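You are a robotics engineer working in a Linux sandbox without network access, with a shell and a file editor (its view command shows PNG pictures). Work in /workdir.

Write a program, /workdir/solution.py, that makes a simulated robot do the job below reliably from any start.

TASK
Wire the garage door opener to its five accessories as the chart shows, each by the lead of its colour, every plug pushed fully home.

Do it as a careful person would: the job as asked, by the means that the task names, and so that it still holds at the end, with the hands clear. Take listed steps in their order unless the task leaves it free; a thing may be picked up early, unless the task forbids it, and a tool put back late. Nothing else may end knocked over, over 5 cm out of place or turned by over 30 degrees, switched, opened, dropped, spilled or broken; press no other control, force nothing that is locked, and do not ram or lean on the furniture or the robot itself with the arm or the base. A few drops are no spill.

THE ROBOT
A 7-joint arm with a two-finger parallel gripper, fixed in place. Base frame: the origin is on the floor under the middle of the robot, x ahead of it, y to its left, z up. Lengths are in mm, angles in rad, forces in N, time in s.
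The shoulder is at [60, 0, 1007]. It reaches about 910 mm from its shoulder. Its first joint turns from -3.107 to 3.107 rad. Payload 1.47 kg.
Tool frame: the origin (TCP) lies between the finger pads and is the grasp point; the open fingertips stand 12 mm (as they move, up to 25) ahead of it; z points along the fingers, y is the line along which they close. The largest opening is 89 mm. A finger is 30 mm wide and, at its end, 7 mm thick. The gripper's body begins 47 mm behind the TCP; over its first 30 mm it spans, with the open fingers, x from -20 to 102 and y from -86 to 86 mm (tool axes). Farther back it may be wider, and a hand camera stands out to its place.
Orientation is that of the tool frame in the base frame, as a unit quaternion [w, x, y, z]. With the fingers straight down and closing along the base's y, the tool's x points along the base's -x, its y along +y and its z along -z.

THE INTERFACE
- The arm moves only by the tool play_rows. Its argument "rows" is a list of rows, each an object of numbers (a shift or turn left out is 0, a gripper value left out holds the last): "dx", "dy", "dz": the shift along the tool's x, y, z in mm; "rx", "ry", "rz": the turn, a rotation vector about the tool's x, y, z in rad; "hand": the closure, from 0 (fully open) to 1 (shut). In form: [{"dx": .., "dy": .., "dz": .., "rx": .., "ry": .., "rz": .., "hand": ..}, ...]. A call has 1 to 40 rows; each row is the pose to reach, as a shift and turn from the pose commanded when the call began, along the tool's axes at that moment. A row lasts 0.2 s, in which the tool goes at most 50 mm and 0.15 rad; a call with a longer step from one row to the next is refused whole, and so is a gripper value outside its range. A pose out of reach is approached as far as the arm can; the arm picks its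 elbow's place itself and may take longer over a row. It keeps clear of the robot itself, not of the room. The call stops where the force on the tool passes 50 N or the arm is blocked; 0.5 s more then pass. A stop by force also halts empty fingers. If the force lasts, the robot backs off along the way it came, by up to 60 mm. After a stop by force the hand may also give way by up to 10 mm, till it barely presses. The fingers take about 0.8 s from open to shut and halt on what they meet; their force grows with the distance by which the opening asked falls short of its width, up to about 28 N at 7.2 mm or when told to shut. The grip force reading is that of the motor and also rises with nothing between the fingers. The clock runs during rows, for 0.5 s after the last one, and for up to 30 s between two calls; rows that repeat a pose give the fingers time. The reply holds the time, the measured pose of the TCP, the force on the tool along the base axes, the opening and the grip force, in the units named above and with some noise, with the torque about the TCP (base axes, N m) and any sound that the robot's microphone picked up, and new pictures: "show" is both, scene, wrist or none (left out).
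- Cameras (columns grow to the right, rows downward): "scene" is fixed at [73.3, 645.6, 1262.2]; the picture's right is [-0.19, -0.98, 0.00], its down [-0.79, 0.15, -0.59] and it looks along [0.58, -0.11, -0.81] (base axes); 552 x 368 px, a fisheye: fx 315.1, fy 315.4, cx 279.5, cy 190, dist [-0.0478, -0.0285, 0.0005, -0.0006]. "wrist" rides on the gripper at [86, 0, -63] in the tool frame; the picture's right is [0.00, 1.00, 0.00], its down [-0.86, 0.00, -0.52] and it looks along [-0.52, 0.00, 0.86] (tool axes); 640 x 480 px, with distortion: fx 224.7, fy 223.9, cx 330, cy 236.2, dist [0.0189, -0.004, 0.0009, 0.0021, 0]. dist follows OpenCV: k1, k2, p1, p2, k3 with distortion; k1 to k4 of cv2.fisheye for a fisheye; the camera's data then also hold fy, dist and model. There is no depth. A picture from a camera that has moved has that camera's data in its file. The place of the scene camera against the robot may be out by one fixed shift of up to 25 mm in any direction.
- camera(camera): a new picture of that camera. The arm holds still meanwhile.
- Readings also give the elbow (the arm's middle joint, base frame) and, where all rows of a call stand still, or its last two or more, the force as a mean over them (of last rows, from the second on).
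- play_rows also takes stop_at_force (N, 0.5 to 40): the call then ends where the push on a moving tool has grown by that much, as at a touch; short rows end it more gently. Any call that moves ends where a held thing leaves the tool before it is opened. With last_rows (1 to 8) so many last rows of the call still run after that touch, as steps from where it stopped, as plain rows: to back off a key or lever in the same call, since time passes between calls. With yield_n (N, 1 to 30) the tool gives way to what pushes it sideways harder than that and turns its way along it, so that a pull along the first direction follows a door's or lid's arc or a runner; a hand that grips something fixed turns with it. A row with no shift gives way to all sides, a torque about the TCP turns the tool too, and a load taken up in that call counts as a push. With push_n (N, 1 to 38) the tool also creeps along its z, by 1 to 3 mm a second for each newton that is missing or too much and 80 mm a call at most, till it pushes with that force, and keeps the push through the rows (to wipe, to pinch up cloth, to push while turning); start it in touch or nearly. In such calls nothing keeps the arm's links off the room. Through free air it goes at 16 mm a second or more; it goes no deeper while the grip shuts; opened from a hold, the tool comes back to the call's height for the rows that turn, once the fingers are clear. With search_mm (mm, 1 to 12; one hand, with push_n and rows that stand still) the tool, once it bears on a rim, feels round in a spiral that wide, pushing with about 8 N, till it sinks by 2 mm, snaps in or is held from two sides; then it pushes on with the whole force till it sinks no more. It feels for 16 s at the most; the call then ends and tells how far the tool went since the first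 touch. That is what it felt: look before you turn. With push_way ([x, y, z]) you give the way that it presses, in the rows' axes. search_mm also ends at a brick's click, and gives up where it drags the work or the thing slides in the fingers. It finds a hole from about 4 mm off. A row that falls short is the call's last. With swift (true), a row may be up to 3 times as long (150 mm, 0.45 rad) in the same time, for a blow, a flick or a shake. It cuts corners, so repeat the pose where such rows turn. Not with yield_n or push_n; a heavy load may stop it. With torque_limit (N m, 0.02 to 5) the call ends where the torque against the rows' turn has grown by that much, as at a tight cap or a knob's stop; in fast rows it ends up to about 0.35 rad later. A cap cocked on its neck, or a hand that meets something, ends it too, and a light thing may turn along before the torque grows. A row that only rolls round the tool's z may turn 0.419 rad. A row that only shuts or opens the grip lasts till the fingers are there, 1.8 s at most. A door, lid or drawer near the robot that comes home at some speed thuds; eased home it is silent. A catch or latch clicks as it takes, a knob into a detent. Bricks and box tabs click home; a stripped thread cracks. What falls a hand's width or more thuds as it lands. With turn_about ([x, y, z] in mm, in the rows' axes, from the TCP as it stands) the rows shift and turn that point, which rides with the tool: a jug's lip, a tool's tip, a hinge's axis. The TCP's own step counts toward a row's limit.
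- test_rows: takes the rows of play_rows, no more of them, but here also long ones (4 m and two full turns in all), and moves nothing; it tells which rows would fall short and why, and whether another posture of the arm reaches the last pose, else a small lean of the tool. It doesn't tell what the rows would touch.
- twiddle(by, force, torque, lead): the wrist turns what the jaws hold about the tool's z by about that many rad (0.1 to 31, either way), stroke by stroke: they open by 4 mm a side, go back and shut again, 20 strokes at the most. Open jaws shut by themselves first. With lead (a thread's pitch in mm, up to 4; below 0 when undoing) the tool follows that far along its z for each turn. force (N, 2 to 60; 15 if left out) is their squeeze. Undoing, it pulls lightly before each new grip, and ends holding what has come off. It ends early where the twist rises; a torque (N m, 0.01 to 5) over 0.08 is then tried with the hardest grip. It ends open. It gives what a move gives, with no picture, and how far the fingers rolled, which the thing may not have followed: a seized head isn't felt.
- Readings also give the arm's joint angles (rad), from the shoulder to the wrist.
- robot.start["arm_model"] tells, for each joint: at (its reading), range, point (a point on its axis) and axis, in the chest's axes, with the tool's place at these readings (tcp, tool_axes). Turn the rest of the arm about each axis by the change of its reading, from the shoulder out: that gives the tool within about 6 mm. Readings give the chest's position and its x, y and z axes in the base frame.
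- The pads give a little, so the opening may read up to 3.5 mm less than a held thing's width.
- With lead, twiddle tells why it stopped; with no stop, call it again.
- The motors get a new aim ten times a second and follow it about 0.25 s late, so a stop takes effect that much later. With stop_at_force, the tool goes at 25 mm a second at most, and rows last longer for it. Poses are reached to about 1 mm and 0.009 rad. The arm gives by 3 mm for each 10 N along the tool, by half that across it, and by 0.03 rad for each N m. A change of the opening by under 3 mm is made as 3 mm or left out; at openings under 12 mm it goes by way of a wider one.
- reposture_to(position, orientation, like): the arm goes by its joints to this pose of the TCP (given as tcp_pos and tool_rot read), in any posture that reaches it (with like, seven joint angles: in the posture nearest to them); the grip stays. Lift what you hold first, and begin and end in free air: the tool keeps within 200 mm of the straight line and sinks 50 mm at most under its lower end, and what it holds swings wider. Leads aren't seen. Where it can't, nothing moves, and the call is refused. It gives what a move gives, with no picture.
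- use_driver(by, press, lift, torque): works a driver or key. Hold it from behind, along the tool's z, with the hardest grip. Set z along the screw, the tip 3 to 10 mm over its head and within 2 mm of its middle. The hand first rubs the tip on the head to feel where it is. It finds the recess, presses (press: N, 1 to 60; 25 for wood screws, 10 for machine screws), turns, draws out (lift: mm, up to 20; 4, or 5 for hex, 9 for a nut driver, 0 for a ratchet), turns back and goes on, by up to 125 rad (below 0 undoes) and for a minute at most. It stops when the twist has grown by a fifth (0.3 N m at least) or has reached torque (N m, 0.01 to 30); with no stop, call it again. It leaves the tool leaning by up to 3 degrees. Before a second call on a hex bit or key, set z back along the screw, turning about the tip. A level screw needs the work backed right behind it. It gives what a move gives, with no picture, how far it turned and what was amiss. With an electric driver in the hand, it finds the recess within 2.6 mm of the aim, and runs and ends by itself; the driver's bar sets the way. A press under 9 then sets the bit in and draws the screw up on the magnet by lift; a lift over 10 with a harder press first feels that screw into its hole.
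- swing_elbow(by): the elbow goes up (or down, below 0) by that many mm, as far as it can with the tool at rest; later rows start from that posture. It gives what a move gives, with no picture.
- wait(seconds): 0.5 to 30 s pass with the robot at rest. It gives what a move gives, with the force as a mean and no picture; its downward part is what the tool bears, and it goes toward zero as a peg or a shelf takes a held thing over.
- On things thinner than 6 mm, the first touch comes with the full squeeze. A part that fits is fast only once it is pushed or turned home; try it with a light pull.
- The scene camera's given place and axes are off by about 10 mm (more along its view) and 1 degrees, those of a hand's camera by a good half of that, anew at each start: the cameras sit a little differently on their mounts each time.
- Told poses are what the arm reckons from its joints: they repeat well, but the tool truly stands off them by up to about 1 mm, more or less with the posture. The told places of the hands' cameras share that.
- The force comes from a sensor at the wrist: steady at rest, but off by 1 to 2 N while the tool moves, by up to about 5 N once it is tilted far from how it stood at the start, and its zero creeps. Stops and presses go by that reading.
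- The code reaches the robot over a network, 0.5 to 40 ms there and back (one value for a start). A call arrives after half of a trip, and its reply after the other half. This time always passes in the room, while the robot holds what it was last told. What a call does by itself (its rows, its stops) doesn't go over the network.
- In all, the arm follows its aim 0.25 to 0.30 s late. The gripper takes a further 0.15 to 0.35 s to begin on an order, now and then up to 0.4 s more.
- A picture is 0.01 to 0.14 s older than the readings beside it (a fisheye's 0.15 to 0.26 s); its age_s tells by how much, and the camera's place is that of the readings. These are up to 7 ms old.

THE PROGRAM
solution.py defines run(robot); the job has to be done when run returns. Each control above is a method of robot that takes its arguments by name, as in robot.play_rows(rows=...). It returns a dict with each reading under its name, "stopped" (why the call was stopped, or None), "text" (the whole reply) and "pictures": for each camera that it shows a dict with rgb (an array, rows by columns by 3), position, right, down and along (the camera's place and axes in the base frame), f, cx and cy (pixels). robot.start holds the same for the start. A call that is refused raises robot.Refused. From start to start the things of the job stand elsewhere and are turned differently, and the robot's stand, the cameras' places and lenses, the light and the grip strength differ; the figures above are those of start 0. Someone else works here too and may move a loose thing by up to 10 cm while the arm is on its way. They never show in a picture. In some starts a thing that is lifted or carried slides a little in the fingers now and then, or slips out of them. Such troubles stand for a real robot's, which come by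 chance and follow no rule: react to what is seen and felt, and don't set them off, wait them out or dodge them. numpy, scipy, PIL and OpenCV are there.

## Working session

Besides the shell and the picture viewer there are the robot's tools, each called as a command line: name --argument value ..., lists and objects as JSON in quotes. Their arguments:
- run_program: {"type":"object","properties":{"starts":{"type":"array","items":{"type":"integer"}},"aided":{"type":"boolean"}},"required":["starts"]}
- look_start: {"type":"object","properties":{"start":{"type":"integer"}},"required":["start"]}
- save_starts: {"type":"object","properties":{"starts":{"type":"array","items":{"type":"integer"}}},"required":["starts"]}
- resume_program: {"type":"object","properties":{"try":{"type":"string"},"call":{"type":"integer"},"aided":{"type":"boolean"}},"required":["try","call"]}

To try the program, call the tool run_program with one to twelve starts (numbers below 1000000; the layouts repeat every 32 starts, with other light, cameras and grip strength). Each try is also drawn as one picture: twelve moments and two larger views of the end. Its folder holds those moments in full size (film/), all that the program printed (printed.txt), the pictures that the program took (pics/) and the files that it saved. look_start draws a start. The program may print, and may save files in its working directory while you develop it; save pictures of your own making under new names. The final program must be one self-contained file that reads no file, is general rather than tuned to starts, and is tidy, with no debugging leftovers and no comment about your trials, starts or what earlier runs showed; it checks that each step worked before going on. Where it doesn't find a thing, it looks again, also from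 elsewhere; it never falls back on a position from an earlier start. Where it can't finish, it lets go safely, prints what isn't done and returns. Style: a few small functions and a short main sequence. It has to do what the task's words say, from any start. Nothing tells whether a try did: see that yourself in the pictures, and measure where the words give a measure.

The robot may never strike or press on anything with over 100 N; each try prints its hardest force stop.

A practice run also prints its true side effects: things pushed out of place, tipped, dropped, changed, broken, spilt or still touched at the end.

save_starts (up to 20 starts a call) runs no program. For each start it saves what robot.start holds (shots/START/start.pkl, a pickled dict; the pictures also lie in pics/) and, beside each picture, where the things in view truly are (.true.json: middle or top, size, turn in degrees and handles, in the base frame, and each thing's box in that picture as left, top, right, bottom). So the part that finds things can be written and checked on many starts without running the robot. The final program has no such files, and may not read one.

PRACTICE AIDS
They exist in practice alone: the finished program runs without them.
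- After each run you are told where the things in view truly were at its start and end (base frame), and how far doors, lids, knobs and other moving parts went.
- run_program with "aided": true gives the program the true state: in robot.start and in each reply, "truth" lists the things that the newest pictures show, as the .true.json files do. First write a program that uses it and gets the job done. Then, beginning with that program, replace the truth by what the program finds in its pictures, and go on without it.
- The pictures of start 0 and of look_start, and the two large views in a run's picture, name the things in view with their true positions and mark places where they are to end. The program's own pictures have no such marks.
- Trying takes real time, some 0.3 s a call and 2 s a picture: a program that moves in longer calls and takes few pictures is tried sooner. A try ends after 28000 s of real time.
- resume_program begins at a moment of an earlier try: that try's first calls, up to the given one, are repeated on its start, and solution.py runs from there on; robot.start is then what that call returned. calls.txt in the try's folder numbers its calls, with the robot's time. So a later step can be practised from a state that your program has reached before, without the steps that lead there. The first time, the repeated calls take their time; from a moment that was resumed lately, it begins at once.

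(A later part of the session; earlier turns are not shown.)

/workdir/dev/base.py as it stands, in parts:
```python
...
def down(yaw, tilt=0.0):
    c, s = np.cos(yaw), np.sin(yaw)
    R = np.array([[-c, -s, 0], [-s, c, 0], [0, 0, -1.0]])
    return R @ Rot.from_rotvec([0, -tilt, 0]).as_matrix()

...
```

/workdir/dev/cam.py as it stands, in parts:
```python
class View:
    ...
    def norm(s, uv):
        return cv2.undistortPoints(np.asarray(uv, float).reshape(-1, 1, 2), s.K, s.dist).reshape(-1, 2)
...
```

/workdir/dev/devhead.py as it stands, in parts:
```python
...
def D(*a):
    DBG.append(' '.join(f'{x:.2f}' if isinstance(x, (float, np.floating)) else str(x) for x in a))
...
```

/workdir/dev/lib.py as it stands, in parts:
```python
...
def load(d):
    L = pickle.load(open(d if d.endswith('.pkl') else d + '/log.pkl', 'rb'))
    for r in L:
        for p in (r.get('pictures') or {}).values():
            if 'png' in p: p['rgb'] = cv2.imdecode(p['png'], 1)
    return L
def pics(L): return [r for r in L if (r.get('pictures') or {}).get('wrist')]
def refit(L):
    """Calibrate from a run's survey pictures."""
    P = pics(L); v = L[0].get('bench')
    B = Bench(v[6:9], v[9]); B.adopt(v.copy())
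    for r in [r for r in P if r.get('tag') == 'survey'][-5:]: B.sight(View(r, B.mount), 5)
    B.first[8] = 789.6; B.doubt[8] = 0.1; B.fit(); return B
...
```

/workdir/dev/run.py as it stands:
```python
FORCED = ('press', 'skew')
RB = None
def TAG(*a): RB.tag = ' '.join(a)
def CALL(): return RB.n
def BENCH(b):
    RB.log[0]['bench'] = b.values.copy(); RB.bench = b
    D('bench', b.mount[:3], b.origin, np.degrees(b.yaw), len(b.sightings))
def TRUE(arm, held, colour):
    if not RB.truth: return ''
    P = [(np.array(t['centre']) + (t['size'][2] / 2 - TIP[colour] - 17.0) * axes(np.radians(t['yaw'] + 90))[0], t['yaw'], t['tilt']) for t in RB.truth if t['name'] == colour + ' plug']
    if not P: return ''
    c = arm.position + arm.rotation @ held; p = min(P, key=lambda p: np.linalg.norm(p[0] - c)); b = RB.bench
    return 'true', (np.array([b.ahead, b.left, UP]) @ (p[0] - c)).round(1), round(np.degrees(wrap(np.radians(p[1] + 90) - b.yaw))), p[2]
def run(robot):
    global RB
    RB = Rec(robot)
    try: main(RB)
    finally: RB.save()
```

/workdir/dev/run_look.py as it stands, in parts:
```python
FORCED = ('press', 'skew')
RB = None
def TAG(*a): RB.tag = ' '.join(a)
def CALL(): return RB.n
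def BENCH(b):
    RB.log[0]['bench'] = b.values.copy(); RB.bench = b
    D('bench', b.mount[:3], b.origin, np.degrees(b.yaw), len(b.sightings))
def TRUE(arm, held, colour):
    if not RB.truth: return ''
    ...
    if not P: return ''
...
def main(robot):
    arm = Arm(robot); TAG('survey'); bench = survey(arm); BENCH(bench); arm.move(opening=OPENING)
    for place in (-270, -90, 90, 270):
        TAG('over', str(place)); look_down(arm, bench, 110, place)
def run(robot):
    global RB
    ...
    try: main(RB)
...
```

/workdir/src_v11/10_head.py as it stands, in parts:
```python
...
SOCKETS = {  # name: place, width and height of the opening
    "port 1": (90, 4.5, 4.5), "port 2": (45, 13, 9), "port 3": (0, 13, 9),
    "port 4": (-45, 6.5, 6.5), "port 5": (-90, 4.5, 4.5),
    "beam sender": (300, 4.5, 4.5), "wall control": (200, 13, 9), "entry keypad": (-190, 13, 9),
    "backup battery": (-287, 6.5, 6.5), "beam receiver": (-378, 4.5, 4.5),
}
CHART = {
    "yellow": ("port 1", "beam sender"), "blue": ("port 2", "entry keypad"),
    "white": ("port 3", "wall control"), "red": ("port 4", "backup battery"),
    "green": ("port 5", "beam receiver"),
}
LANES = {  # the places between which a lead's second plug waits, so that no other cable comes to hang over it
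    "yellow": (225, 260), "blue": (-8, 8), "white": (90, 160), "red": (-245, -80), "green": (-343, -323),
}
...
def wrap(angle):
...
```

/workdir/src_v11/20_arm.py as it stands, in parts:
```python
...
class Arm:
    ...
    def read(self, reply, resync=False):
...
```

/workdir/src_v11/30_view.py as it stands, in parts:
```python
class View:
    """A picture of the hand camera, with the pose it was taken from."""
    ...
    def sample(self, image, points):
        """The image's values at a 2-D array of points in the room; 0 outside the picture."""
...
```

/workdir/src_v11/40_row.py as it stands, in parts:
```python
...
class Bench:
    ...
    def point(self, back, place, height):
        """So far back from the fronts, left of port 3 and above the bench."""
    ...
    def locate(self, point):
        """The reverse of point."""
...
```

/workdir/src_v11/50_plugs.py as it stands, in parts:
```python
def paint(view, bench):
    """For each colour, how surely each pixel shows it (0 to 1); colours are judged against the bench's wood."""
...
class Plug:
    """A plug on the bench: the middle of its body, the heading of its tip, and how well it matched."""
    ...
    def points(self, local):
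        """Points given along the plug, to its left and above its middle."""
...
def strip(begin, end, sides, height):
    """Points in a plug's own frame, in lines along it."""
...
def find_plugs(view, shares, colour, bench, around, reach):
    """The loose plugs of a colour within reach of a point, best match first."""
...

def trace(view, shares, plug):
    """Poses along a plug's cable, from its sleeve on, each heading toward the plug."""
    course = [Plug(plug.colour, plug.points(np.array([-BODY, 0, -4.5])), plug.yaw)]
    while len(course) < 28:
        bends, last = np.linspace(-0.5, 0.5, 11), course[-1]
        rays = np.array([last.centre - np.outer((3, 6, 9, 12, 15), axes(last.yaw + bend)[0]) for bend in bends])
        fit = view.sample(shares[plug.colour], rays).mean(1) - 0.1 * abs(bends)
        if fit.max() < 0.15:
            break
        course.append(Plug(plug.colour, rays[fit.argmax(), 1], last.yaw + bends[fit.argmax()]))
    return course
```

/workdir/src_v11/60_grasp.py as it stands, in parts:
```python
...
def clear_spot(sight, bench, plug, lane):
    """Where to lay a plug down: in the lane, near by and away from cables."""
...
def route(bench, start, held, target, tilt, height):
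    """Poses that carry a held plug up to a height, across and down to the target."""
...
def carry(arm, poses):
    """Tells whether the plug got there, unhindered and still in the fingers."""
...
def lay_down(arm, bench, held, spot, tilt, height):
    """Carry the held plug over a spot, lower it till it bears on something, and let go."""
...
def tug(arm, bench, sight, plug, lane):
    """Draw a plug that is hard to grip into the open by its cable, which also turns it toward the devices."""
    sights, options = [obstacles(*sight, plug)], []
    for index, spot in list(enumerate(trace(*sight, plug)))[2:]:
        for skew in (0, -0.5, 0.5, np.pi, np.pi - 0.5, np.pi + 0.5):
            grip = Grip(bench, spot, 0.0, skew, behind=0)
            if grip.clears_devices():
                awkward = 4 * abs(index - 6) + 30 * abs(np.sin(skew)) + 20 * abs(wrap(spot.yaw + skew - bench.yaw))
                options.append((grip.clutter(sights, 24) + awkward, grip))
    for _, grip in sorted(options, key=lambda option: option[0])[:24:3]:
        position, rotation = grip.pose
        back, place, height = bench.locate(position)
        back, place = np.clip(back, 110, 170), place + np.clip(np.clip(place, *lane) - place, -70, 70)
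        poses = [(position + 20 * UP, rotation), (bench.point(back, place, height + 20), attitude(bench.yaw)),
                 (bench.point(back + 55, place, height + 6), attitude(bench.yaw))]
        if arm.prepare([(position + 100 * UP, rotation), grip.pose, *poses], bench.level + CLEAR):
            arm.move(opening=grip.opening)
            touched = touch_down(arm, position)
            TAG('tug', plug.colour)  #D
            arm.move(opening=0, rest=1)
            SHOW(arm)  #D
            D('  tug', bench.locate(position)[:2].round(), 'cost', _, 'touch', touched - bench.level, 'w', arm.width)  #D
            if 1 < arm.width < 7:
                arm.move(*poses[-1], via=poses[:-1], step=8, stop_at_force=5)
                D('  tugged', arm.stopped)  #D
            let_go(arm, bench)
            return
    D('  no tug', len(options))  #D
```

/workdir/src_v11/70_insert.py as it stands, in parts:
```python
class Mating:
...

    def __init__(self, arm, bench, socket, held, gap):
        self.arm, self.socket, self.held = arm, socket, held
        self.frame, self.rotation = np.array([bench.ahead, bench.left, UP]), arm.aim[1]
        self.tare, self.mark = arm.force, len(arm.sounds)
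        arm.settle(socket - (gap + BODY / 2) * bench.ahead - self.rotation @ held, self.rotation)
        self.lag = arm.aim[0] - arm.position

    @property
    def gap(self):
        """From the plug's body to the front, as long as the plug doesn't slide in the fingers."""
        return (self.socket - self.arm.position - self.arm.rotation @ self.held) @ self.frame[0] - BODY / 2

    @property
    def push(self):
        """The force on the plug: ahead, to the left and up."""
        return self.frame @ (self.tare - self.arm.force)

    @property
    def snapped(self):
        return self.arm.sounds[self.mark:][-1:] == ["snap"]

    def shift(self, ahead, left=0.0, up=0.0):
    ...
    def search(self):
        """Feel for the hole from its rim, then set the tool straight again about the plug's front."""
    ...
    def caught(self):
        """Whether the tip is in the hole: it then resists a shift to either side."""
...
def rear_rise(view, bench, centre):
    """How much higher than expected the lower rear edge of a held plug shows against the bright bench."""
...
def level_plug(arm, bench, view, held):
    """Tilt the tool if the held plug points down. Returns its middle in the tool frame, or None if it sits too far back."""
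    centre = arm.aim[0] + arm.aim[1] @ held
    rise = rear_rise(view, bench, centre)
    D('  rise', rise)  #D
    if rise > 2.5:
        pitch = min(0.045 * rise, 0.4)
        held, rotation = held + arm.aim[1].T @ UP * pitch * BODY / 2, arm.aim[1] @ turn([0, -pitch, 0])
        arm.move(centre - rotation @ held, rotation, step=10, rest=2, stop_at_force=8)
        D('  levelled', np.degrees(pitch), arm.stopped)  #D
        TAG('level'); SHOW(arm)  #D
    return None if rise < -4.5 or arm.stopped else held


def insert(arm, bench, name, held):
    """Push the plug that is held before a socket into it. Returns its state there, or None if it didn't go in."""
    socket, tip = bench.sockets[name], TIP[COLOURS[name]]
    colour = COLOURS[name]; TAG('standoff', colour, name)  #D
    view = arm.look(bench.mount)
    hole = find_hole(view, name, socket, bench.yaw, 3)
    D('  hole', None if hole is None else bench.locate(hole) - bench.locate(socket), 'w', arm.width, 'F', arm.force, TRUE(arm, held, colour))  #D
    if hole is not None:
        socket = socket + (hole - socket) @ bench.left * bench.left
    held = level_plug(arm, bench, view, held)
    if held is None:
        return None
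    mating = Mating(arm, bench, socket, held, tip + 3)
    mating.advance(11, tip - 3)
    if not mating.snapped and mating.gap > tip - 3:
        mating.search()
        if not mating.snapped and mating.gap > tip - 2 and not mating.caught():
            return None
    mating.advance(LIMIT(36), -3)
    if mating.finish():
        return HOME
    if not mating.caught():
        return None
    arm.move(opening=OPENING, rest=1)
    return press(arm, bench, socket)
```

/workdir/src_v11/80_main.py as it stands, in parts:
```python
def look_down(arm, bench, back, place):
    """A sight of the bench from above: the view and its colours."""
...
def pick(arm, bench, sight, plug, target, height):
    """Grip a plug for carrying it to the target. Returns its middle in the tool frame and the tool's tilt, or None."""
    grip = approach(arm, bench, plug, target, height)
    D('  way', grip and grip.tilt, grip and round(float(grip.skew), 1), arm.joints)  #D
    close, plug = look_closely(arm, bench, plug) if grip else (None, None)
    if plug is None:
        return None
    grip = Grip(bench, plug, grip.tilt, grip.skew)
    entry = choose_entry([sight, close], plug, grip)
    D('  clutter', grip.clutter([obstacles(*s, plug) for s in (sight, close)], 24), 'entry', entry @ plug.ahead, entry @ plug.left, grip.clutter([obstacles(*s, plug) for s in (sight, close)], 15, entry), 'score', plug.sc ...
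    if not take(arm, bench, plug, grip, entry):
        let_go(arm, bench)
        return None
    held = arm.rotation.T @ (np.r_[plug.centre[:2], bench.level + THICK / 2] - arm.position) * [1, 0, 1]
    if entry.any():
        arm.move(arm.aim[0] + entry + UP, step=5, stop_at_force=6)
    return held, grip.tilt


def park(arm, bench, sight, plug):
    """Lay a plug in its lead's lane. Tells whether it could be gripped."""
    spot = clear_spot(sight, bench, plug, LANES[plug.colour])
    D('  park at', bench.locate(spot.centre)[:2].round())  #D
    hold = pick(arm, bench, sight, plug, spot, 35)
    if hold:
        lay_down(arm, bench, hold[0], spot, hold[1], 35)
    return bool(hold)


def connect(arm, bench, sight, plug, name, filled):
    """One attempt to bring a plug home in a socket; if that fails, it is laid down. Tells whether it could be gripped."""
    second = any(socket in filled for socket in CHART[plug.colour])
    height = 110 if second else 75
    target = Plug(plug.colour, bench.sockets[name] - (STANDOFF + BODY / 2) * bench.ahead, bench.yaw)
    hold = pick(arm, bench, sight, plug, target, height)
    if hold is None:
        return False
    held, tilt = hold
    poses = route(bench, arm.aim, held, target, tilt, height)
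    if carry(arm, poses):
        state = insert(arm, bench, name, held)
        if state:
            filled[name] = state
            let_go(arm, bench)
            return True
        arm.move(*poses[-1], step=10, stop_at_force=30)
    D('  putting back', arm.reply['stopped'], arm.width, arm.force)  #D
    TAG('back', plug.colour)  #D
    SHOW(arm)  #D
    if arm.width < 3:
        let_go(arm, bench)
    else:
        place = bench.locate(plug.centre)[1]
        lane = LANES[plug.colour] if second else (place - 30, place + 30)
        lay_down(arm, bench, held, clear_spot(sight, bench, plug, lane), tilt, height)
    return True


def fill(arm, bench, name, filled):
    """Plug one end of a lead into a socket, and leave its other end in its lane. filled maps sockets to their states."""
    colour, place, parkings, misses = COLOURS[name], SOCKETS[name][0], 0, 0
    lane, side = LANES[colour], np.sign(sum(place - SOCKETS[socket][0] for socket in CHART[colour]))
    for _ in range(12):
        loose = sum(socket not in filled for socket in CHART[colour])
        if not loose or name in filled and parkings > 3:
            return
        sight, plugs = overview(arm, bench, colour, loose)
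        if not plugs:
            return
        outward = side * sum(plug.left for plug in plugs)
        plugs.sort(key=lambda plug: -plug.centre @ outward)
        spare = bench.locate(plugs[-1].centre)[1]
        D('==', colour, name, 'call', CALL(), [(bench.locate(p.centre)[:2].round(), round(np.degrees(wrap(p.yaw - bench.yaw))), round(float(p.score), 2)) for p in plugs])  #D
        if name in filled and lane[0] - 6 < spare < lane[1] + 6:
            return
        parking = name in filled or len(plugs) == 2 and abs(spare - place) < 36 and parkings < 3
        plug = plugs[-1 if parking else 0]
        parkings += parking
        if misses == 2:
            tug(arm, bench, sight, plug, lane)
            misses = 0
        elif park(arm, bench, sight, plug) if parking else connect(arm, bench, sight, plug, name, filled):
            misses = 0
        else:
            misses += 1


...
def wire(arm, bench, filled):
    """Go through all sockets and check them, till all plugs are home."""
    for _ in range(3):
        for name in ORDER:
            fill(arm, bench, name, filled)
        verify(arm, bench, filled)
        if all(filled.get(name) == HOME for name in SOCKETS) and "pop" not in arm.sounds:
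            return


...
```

```bash
cd /workdir; cat > /tmp/s.py <<'E'
import glob,re
rows=[]
for f in sorted(glob.glob('/workdir/runs/0[01][0189]_*/dbg.txt')):
    if not re.search('/0(09|10|11)_',f): continue
    for blk in open(f).read().split('== ')[1:]:
        m=re.search(r'searched ([-\d.]+) \[(.*?)\] \[(.*?)\]',blk)
        if not m: continue
        col=blk.split()[0]; off=[float(x) for x in m[3].split()]; rest=blk[m.end():]
        lev=re.search(r'levelled ([\d.]+)',blk); c=re.findall(r'caught ([-\d.]+) ([-\d.]+)',rest)
        out='OK' if 'SNAP' in blk else 'back' if 'putting back' in rest else 'press '+''.join(re.findall(r'pressed ([-\d.]+)',rest))
        rows.append((round((off[1]**2+off[2]**2)**.5,1),f[14:25],col,float(m[1]),off[1],off[2],lev and lev[1],[round(float(a)-float(b),1) for a,b in c],out))
rows.sort(); print(len(rows), sum(r[0]<1.5 for r in rows), sum(r[0]<1.5 and r[-1]=='OK' for r in rows))
for r in rows:
    if r[0]>=2.5 or r[-1]!='OK': print(*r)
E
python3 /tmp/s.py | cut -c1-120 | head -70
```

```text
144 103 35
0.1 009_start37 red 5.53 -0.0 -0.14 None [4.0] back
0.2 009_start43 red 6.2 -0.15 0.17 None [4.9] back
0.2 009_start44 red 5.15 -0.21 0.1 None [3.4] back
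0.2 009_start45 red 5.42 -0.14 -0.15 None [4.0] back
0.3 009_start37 red 4.93 0.14 -0.26 None [3.5] back
0.3 009_start37 red 6.18 -0.25 0.13 None [3.7] back
0.3 009_start43 red 5.32 -0.27 0.1 None [3.8] back
0.3 009_start44 red 5.62 -0.1 0.33 None [4.3] back
0.3 009_start44 yellow 9.49 -0.07 0.28 None [3.7] back
0.4 009_start37 red 5.52 -0.4 0.13 None [3.2] back
0.4 009_start37 red 6.03 -0.44 -0.02 None [5.3] back
0.4 009_start37 yellow 6.2 -0.29 0.22 None [6.1] back
0.4 009_start43 red 4.47 -0.33 -0.25 None [4.0] back
0.4 009_start43 red 5.35 -0.04 0.38 None [4.2] back
0.4 009_start43 red 6.06 -0.39 0.18 None [3.3] back
0.4 009_start44 red 6.91 -0.2 0.31 None [4.8] back
0.5 009_start37 yellow 5.64 -0.47 0.22 None [7.2] back
0.5 009_start42 white 9.18 0.43 0.18 None [5.6] back
0.5 009_start43 red 4.42 -0.53 0.04 None [4.2] back
0.5 009_start44 red 5.79 -0.3 -0.38 None [4.0] back
0.5 009_start45 red 5.75 -0.49 0.15 None [4.3] back
0.6 009_start37 red 5.18 -0.49 -0.34 None [3.9] back
0.6 009_start37 red 6.17 -0.62 0.16 None [4.0] back
0.6 009_start43 red 4.67 -0.62 -0.1 None [4.3] back
0.6 009_start43 red 4.92 -0.59 -0.12 None [4.0] back
0.6 009_start43 red 5.17 -0.56 0.0 None [4.0] back
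0.6 009_start43 red 5.28 -0.44 0.44 None [3.3] back
0.6 009_start43 red 5.78 -0.49 0.4 None [3.6] back
0.6 009_start43 red 5.99 -0.56 -0.02 None [4.2] back
0.6 009_start44 red 4.8 -0.62 -0.05 None [3.8] back
0.6 009_start44 red 5.89 -0.23 -0.59 None [3.5] back
0.6 009_start45 red 4.34 -0.59 0.27 None [2.8] back
0.6 009_start45 red 4.92 -0.34 0.52 None [4.2] back
0.6 009_start45 red 5.34 -0.53 0.2 None [4.1] back
0.6 009_start45 yellow 6.01 -0.55 0.19 None [5.3] back
0.6 011_start49 yellow 8.4 0.18 -0.61 12.50 [4.7] press 8.52
0.7 009_start33 yellow 4.96 -0.68 -0.02 None [4.9] back
0.7 009_start43 red 4.69 -0.61 0.37 None [3.9] back
0.7 009_start43 red 5.69 -0.55 -0.5 None [4.0] back
0.7 009_start43 red 5.78 -0.53 0.43 None [5.4] back
0.7 009_start45 red 4.23 -0.6 -0.27 None [3.1] back
0.7 009_start45 red 5.31 -0.52 -0.53 None [3.5] back
0.7 009_start45 yellow 6.54 -0.69 0.28 None [5.7] back
0.8 009_start42 white 7.57 0.76 0.11 None [4.8] back
0.8 009_start43 red 5.55 -0.74 0.37 None [4.1] back
0.8 009_start44 red 5.6 -0.04 0.81 None [3.6] back
0.8 009_start45 yellow 7.06 -0.57 0.57 None [5.0] back
0.8 009_start47 red 5.03 0.54 0.56 None [3.2] back
0.9 009_start33 red 6.01 -0.69 0.51 None [3.8] back
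0.9 009_start33 red 6.38 -0.83 0.41 None [3.6] back
0.9 009_start43 green 7.16 -0.46 0.82 None [4.2] back
0.9 009_start43 red 5.1 -0.83 0.24 None [4.0] back
0.9 009_start45 yellow 6.47 -0.88 0.21 None [4.4] back
1.0 009_start33 red 5.6 -1.03 0.05 None [3.6] back
1.0 009_start33 red 5.86 -0.98 0.19 None [3.8] back
1.0 009_start43 red 5.8 -0.94 0.42 None [3.6] back
1.0 009_start44 red 6.19 -0.17 -0.96 None [3.5] back
1.0 009_start45 red 5.88 -0.38 -0.88 None [4.3] back
1.1 009_start33 red 4.25 -0.94 0.52 None [4.3] back
1.1 009_start37 green 6.81 -0.4 1.0 None [5.3] back
1.1 009_start44 red 6.56 -0.6 0.87 None [4.8] back
1.1 009_start45 red 6.4 -0.96 0.59 None [4.8] back
1.2 009_start33 red 5.9 -1.17 -0.17 None [3.0] back
1.2 009_start33 red 6.06 -1.04 0.66 None [3.7] back
1.3 009_start33 red 5.73 -1.24 -0.41 None [3.2] back
1.3 009_start45 yellow 7.42 -0.53 1.23 None [5.0] back
1.4 009_start33 red 5.97 -1.32 -0.31 None [3.8] back
1.4 009_start43 green 7.54 -0.36 1.32 None [3.2] back
1.5 009_start33 red 3.89 -0.98 1.07 None [5.5] back
```

```bash
cd /workdir; sed -i "s/(09|10|11)/(10|11)/" /tmp/s.py; python3 /tmp/s.py | cut -c1-120 | head -40; python3 /tmp/s.py | tail -1 >/dev/null; sed -i "s/(10|11)/(09)/; s/r\[0\]>=2.5 or r\[-1\]!='OK'/r[0]>=2.5/" /tmp/s.py; python3 /tmp/s.py | cut -c1-120 | head -30
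```

```text
47 35 34
0.6 011_start49 yellow 8.4 0.18 -0.61 12.50 [4.7] press 8.52
2.5 011_start52 blue 7.57 0.61 2.47 9.93 [] OK
4.1 010_start33 green 9.44 -0.99 3.98 None [5.0] press -5.37
4.9 011_start47 green 15.57 0.33 -4.89 15.73 [3.2, 3.4] press -5.22
5.7 010_start33 green 10.53 -0.85 5.6 None [5.8, 6.0] press -4.20
6.0 011_start33 white 12.81 1.79 5.73 None [3.7, 3.4] press -4.92
6.3 011_start53 yellow 15.12 0.22 -6.33 16.37 [5.4, 4.8] press -4.79
7.7 011_start49 white 14.49 0.7 -7.69 17.02 [4.6, 4.5] press -4.44
11.5 011_start33 white 14.09 -8.56 7.68 None [2.9, 2.6] press -4.83
11.8 011_start37 yellow 16.71 -0.35 -11.8 19.60 [5.5, 6.0] press -4.05
13.7 011_start45 yellow 13.73 0.52 -13.7 15.08 [6.2, 6.2] press -4.97
97 68 1
2.8 009_start44 green 8.69 -0.35 2.75 None [3.4] back
2.8 009_start46 green 8.39 -0.21 2.84 None [3.6] back
2.9 009_start42 white 11.04 -0.66 2.85 None [4.1] back
2.9 009_start46 green 8.06 0.1 2.92 None [3.9] back
3.0 009_start46 green 9.15 -0.31 2.99 None [4.6] back
3.1 009_start37 green 9.26 -0.57 3.02 None [4.8] back
3.1 009_start46 green 8.52 -0.32 3.08 None [3.5] back
3.2 009_start44 green 8.85 0.6 3.13 None [4.5] back
3.3 009_start43 green 8.62 -0.51 3.27 None [4.2] back
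3.3 009_start43 green 8.65 -0.57 3.22 None [4.1] back
3.4 009_start44 green 8.27 -0.31 3.39 None [5.2] back
3.5 009_start44 green 9.53 -0.44 3.51 None [3.5] back
3.7 009_start37 green 8.21 -0.45 3.64 None [4.2] back
3.7 009_start46 green 9.02 0.49 3.68 None [2.6] back
3.9 009_start44 green 8.52 -0.93 3.74 None [3.3] back
4.1 009_start43 green 7.21 -0.28 4.05 None [3.2] back
4.3 009_start44 green 8.87 -0.45 4.31 None [3.6] back
4.5 009_start46 yellow 3.73 0.32 -4.46 None [3.6] back
4.6 009_start37 green 7.64 -0.51 4.55 None [3.8] back
5.0 009_start37 green 7.49 -0.59 4.95 None [5.1] back
6.0 009_start37 green 11.43 -0.47 5.97 None [5.0] back
```

```bash
cd /workdir; python3 - <<'E'
import re
def sub(f,a,b,n=1):
    s=open(f).read(); assert s.count(a)>=1,(f,a); open(f,'w').write(s.replace(a,b,n))
s=open('src/50_plugs.py').read()
s=s[:s.index('\n\ndef trace')].rstrip('\n')+'''


def trace(view, shares, plug):
    """Poses along a plug's cable, 6 mm apart and each heading toward the plug. The cable may pass under others."""
    evidence = 0.6 * shares[plug.colour] ** 0.3 + 0.4 * (1 - shares["wood"])
    bends = np.array(list(itertools.product(np.linspace(-0.4, 0.4, 9), np.linspace(-0.5, 0.5, 5))))
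    arcs = bends[:, :1] + bends[:, 1:] * 0.2 * np.arange(12)
    course = [Plug(plug.colour, plug.points(np.array([-22, 0, -3.5])), plug.yaw)]
    while len(course) < 45:
        yaws = course[-1].yaw + arcs
        rays = course[-1].centre - 2 * np.cumsum(np.stack([np.cos(yaws), np.sin(yaws), 0 * yaws], -1), 1)
        fit = view.sample(evidence, rays).mean(1) - 0.1 * abs(bends).sum(1)
        if fit.max() < 0.25:
            break
        course.append(Plug(plug.colour, rays[fit.argmax(), 2], yaws[fit.argmax(), 2]))
    return course


def covered(view, shares, plug, colour):
    """How far along a plug's cable a cable of this colour first lies on it; None if it nowhere does."""
    line = np.array([spot.centre - np.outer(range(6), spot.ahead) for spot in trace(view, shares, plug)])
    hidden = view.sample(shares[colour] - shares[plug.colour], line).ravel() > 0.7
    return hidden.argmax() if hidden.any() else None
'''
open('src/50_plugs.py','w').write(s)
sub('src/60_grasp.py','list(enumerate(trace(*sight, plug)))[2:]','list(enumerate(trace(*sight, plug)))[3:29]')
sub('src/60_grasp.py','abs(index - 6)','abs(index - 7)')
f='src/70_insert.py'
sub(f,'''    @property
    def push(self):''','''    @property
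    def offset(self):
        """From the plug's middle to the socket's axis."""
        return np.linalg.norm(self.frame[1:] @ (self.socket - self.arm.position - self.arm.rotation @ self.held))

    @property
    def push(self):''')
sub(f,'''    centre = arm.aim[0] + arm.aim[1] @ held
    rise = rear_rise(view, bench, centre)''','''    centre = arm.aim[0] + arm.aim[1] @ held
    rise = rear_rise(view, bench, view.tcp + view.tool @ held)''')
sub(f,"if not mating.snapped and mating.gap > tip - 2 and not mating.caught():","if not mating.snapped and (mating.offset > 3.5 or mating.gap > tip - 2 and not mating.caught()):")
f='src/80_main.py'
sub(f,"Returns its middle in the tool frame and the tool's tilt, or None.","Returns its middle in the tool frame and the grip, or None.")
sub(f,"return held, grip.tilt","return held, grip")
s=open(f).read()
a=s.index('def park('); b=s.index('def connect(')
s=s[:a]+'''def park(arm, bench, sight, plug, spot, height=35):
    """Carry a plug at this height to a spot and lay it down. Tells whether it could be gripped."""
    D('  park at', bench.locate(spot.centre)[:2].round())  #D
    hold = pick(arm, bench, sight, plug, spot, height)
    if hold:
        lay_down(arm, bench, hold[0], spot, hold[1].tilt, height)
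    return bool(hold)


def find_hook(arm, bench, colours):
    """Two neighbouring leads are hooked if each lies on the other once. If so, returns for each its plug next
    to the other lead and its far plug; the lead that is on top near the plugs comes first."""
    place = np.mean([SOCKETS[name][0] for colour in colours for name in CHART[colour]])
    TAG('over hook', *colours)  #D
    sight = look_down(arm, bench, 120, place)
    leads = [sorted([plug for plug in find_plugs(*sight, colour, bench, bench.point(150, place, 0), 260) if plug.score > 0.5][:2],
                    key=lambda plug: side * plug.centre @ bench.left) for colour, side in zip(colours, (1, -1))]
    if min(map(len, leads)) < 2:
        D('== hook', *colours, 'call', CALL(), 'not seen', [len(lead) for lead in leads])  #D
        return None
    depths = [covered(*sight, lead[0], other) for lead, other in zip(leads, colours[::-1])]
    D('== hook', *colours, 'call', CALL(), depths, [(bench.locate(p.centre)[:2].round(), round(np.degrees(wrap(p.yaw - bench.yaw)))) for p in sum(leads, [])])  #D
    return None if None in depths else leads if depths[0] > depths[1] else leads[::-1]


def amid(bench, plugs, behind):
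    """The pose so far behind the middle of some plugs, kept well off the devices."""
    ahead = np.mean([plug.ahead for plug in plugs], 0)
    back, place, height = bench.locate(np.mean([plug.centre for plug in plugs], 0) - behind * ahead)
    return Plug(plugs[0].colour, bench.point(max(back, 75), place, height), np.arctan2(ahead[1], ahead[0]))


def unhook(arm, bench, colours):
    """Part two hooked leads: the near plug of each goes in between the other's plugs, then each goes back."""
    hook = find_hook(arm, bench, colours)
    if hook is None:
        return
    outward = [(lead[0], amid(bench, other, 32)) for lead, other in zip(hook, hook[::-1])]
    back = [(Plug(plug.colour, spot.centre, spot.yaw), amid(bench, [plug], 0)) for plug, spot in outward]
    for expected, spot in outward + back:
        for _ in range(2):
            TAG('over unhook', expected.colour)  #D
            sight = look_down(arm, bench, 120, bench.locate(expected.centre)[1])
            plugs = [plug for plug in find_plugs(*sight, expected.colour, bench, expected.centre, 36) if plug.score > 0.42]
            D('== unhook', expected.colour, 'call', CALL(), bench.locate(expected.centre)[:2].round(), [(bench.locate(p.centre)[:2].round(), round(np.degrees(wrap(p.yaw - bench.yaw))), round(float(p.score), 2)) for p in plugs])  #D
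            if plugs and park(arm, bench, sight, min(plugs, key=lambda plug: np.linalg.norm(plug.centre - expected.centre)), spot, 50):
                break
        else:
            return


'''+s[b:]
s=s.replace('''    held, tilt = hold
    poses = route(bench, arm.aim, held, target, tilt, height)
    if carry(arm, poses):''','''    held, grip = hold
    poses = route(bench, arm.aim, held, target, grip.tilt, height)
    if abs(grip.skew) < 0.5 and carry(arm, poses):  # a skewer grip shifts the plug in the fingers''')
s=s.replace("clear_spot(sight, bench, plug, lane), tilt, height)","clear_spot(sight, bench, plug, lane), grip.tilt, height)")
s=s.replace("elif park(arm, bench, sight, plug) if parking else connect(arm, bench, sight, plug, name, filled):\n","elif (park(arm, bench, sight, plug, clear_spot(sight, bench, plug, lane)) if parking\n              else connect(arm, bench, sight, plug, name, filled)):\n")
s=s.replace('''    """Go through all sockets and check them, till all plugs are home."""
''','''    """Part hooked leads, then go through all sockets and check them, till all plugs are home."""
    for neighbours in itertools.pairwise(LANES):
        unhook(arm, bench, neighbours)
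''')
open(f,'w').write(s)
sub('src/10_head.py','''"blue": (-8, 8), "white": (90, 160),''','''"white": (90, 160), "blue": (-8, 8),''')
sub(f,"itertools.pairwise(LANES)","zip(LANES, list(LANES)[1:])")
E
cat > dev/h2.py <<'E'
exec(open('/workdir/dev/lib.py').read())
ROW=list(LANES)
for d in sorted(glob.glob('/workdir/runs/012_start*')):
    L=load(d); B=refit(L); V=[View(r,B.mount) for r in pics(L) if r.get('tag','').startswith('over')]
    S=[paint(v,B) for v in V]
    F=[{c:[p for p in find_plugs(v,s,c,B,B.point(150,B.locate(v.position)[1],0),260) if p.score>0.5][:2] for c in ROW} for v,s in zip(V,S)]
    for cs in zip(ROW,ROW[1:]):
        o=[]
        for v,s,f in zip(V,S,F):
            leads=[sorted(f[c],key=lambda p:side*p.centre@B.left) for c,side in zip(cs,(1,-1))]
            if min(map(len,leads))<2: continue
            dep=[covered(v,s,l[0],c) for l,c in zip(leads,cs[::-1])]
            o.append((round(np.mean([B.locate(l[0].centre)[1] for l in leads])-B.locate(v.position)[1]),[x if x is None else int(x) for x in dep]))
        if any(x is not None for _,dep in o for x in dep) or not o: print(d[-2:],*cs,o)
E
time python3 dev/h2.py
```

```text
64 white blue [(110, [66, 161]), (-71, [63, 161])]
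64 red green [(40, [74, 125]), (-139, [77, 123])]
65 white blue [(273, [50, 160]), (93, [53, 161]), (-86, [55, 161])]
65 red green [(12, [56, 159]), (-166, [59, 161])]
66 blue red [(207, [54, None]), (28, [55, None]), (-150, [55, None])]
67 blue red [(11, [None, 63]), (-167, [None, 62])]
69 blue red [(19, [60, 137]), (-159, [63, 137])]
70 white blue [(200, [137, 47]), (20, [138, 43])]
71 yellow white [(138, [148, None]), (-42, [None, None])]
71 white blue [(147, [None, 20]), (-30, [None, 82])]
72 yellow white [(111, [154, None]), (-27, [None, None])]
72 blue red [(60, [8, None]), (-117, [30, None])]
73 white blue [(205, [None, None]), (26, [None, 10]), (-153, [None, None])]
74 blue red [(251, [64, 104]), (72, [67, 106]), (-106, [70, 105]), (-279, [72, 101])]
75 blue red [(163, [157, 55]), (-14, [157, 54])]
real	0m29.580s
user	0m29.593s
sys	0m0.128s
```

```bash
cd /workdir; python3 - <<'E'
s=open('src/50_plugs.py').read()
s=s[:s.index('def covered')]+'''def covered(view, shares, plug, other):
    """How far along a plug's cable the other plug or its cable first lies on it; None if it nowhere does."""
    own, above = (np.concatenate([spot.centre - np.outer(range(6), spot.ahead) for spot in trace(view, shares, end)])
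                  for end in (plug, other))
    above = np.r_[above, other.points(strip(-22, 14, [0], 0))[:, 0]]
    hidden = view.sample(shares[other.colour] - shares[plug.colour], own[None])[0] > 0.7
    hidden &= np.linalg.norm(own[:, None] - above, axis=-1).min(1) < 5
    return hidden.argmax() if hidden.any() else None
'''
open('src/50_plugs.py','w').write(s)
s=open('src/80_main.py').read()
s=s.replace("depths = [covered(*sight, lead[0], other) for lead, other in zip(leads, colours[::-1])]","depths = [covered(*sight, lead[0], other[0]) for lead, other in zip(leads, leads[::-1])]")
open('src/80_main.py','w').write(s)
s=open('dev/h2.py').read()
s=s.replace("covered(v,s,l[0],c) for l,c in zip(leads,cs[::-1])","covered(v,s,l[0],c[0]) for l,c in zip(leads,leads[::-1])")
open('dev/h2.py','w').write(s)
E
python3 dev/h2.py
cat > dev/run_hook.py <<'E'
exec_marker = None
E
python3 - <<'E'
s=open('/workdir/dev/run_look.py').read()
s=s.replace("FORCED = ('press', 'skew')","FORCED = ()")
s=s.replace("""    for place in (-270, -90, 90, 270):
        TAG('over', str(place)); look_down(arm, bench, 110, place)
""","""    for neighbours in zip(LANES, list(LANES)[1:]):
        n = RB.n
        unhook(arm, bench, neighbours)
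        if RB.n > n + 12: find_hook(arm, bench, neighbours)
""")
open('/workdir/dev/run_hook.py','w').write(s)
E
sed -i "1s/.*/FORCED = ()/" dev/run.py; bash dev/mk.sh dev/run_hook.py
```

```text
64 white blue [(110, [66, 161]), (-71, [63, 161])]
64 red green [(40, [74, 125]), (-139, [77, 123])]
65 white blue [(273, [50, 160]), (93, [53, 161]), (-86, [55, 161])]
65 red green [(12, [56, 159]), (-166, [59, 161])]
66 blue red [(207, [54, None]), (28, [55, None]), (-150, [55, None])]
67 blue red [(11, [None, 63]), (-167, [None, 62])]
69 blue red [(19, [60, 137]), (-159, [63, 137])]
70 white blue [(200, [137, 47]), (20, [138, 43])]
72 blue red [(60, [8, None]), (-117, [30, None])]
74 blue red [(251, [71, 104]), (72, [68, 106]), (-106, [70, 105]), (-279, [None, 101])]
75 blue red [(163, [157, 55]), (-14, [157, 54])]
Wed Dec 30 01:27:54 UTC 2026
```

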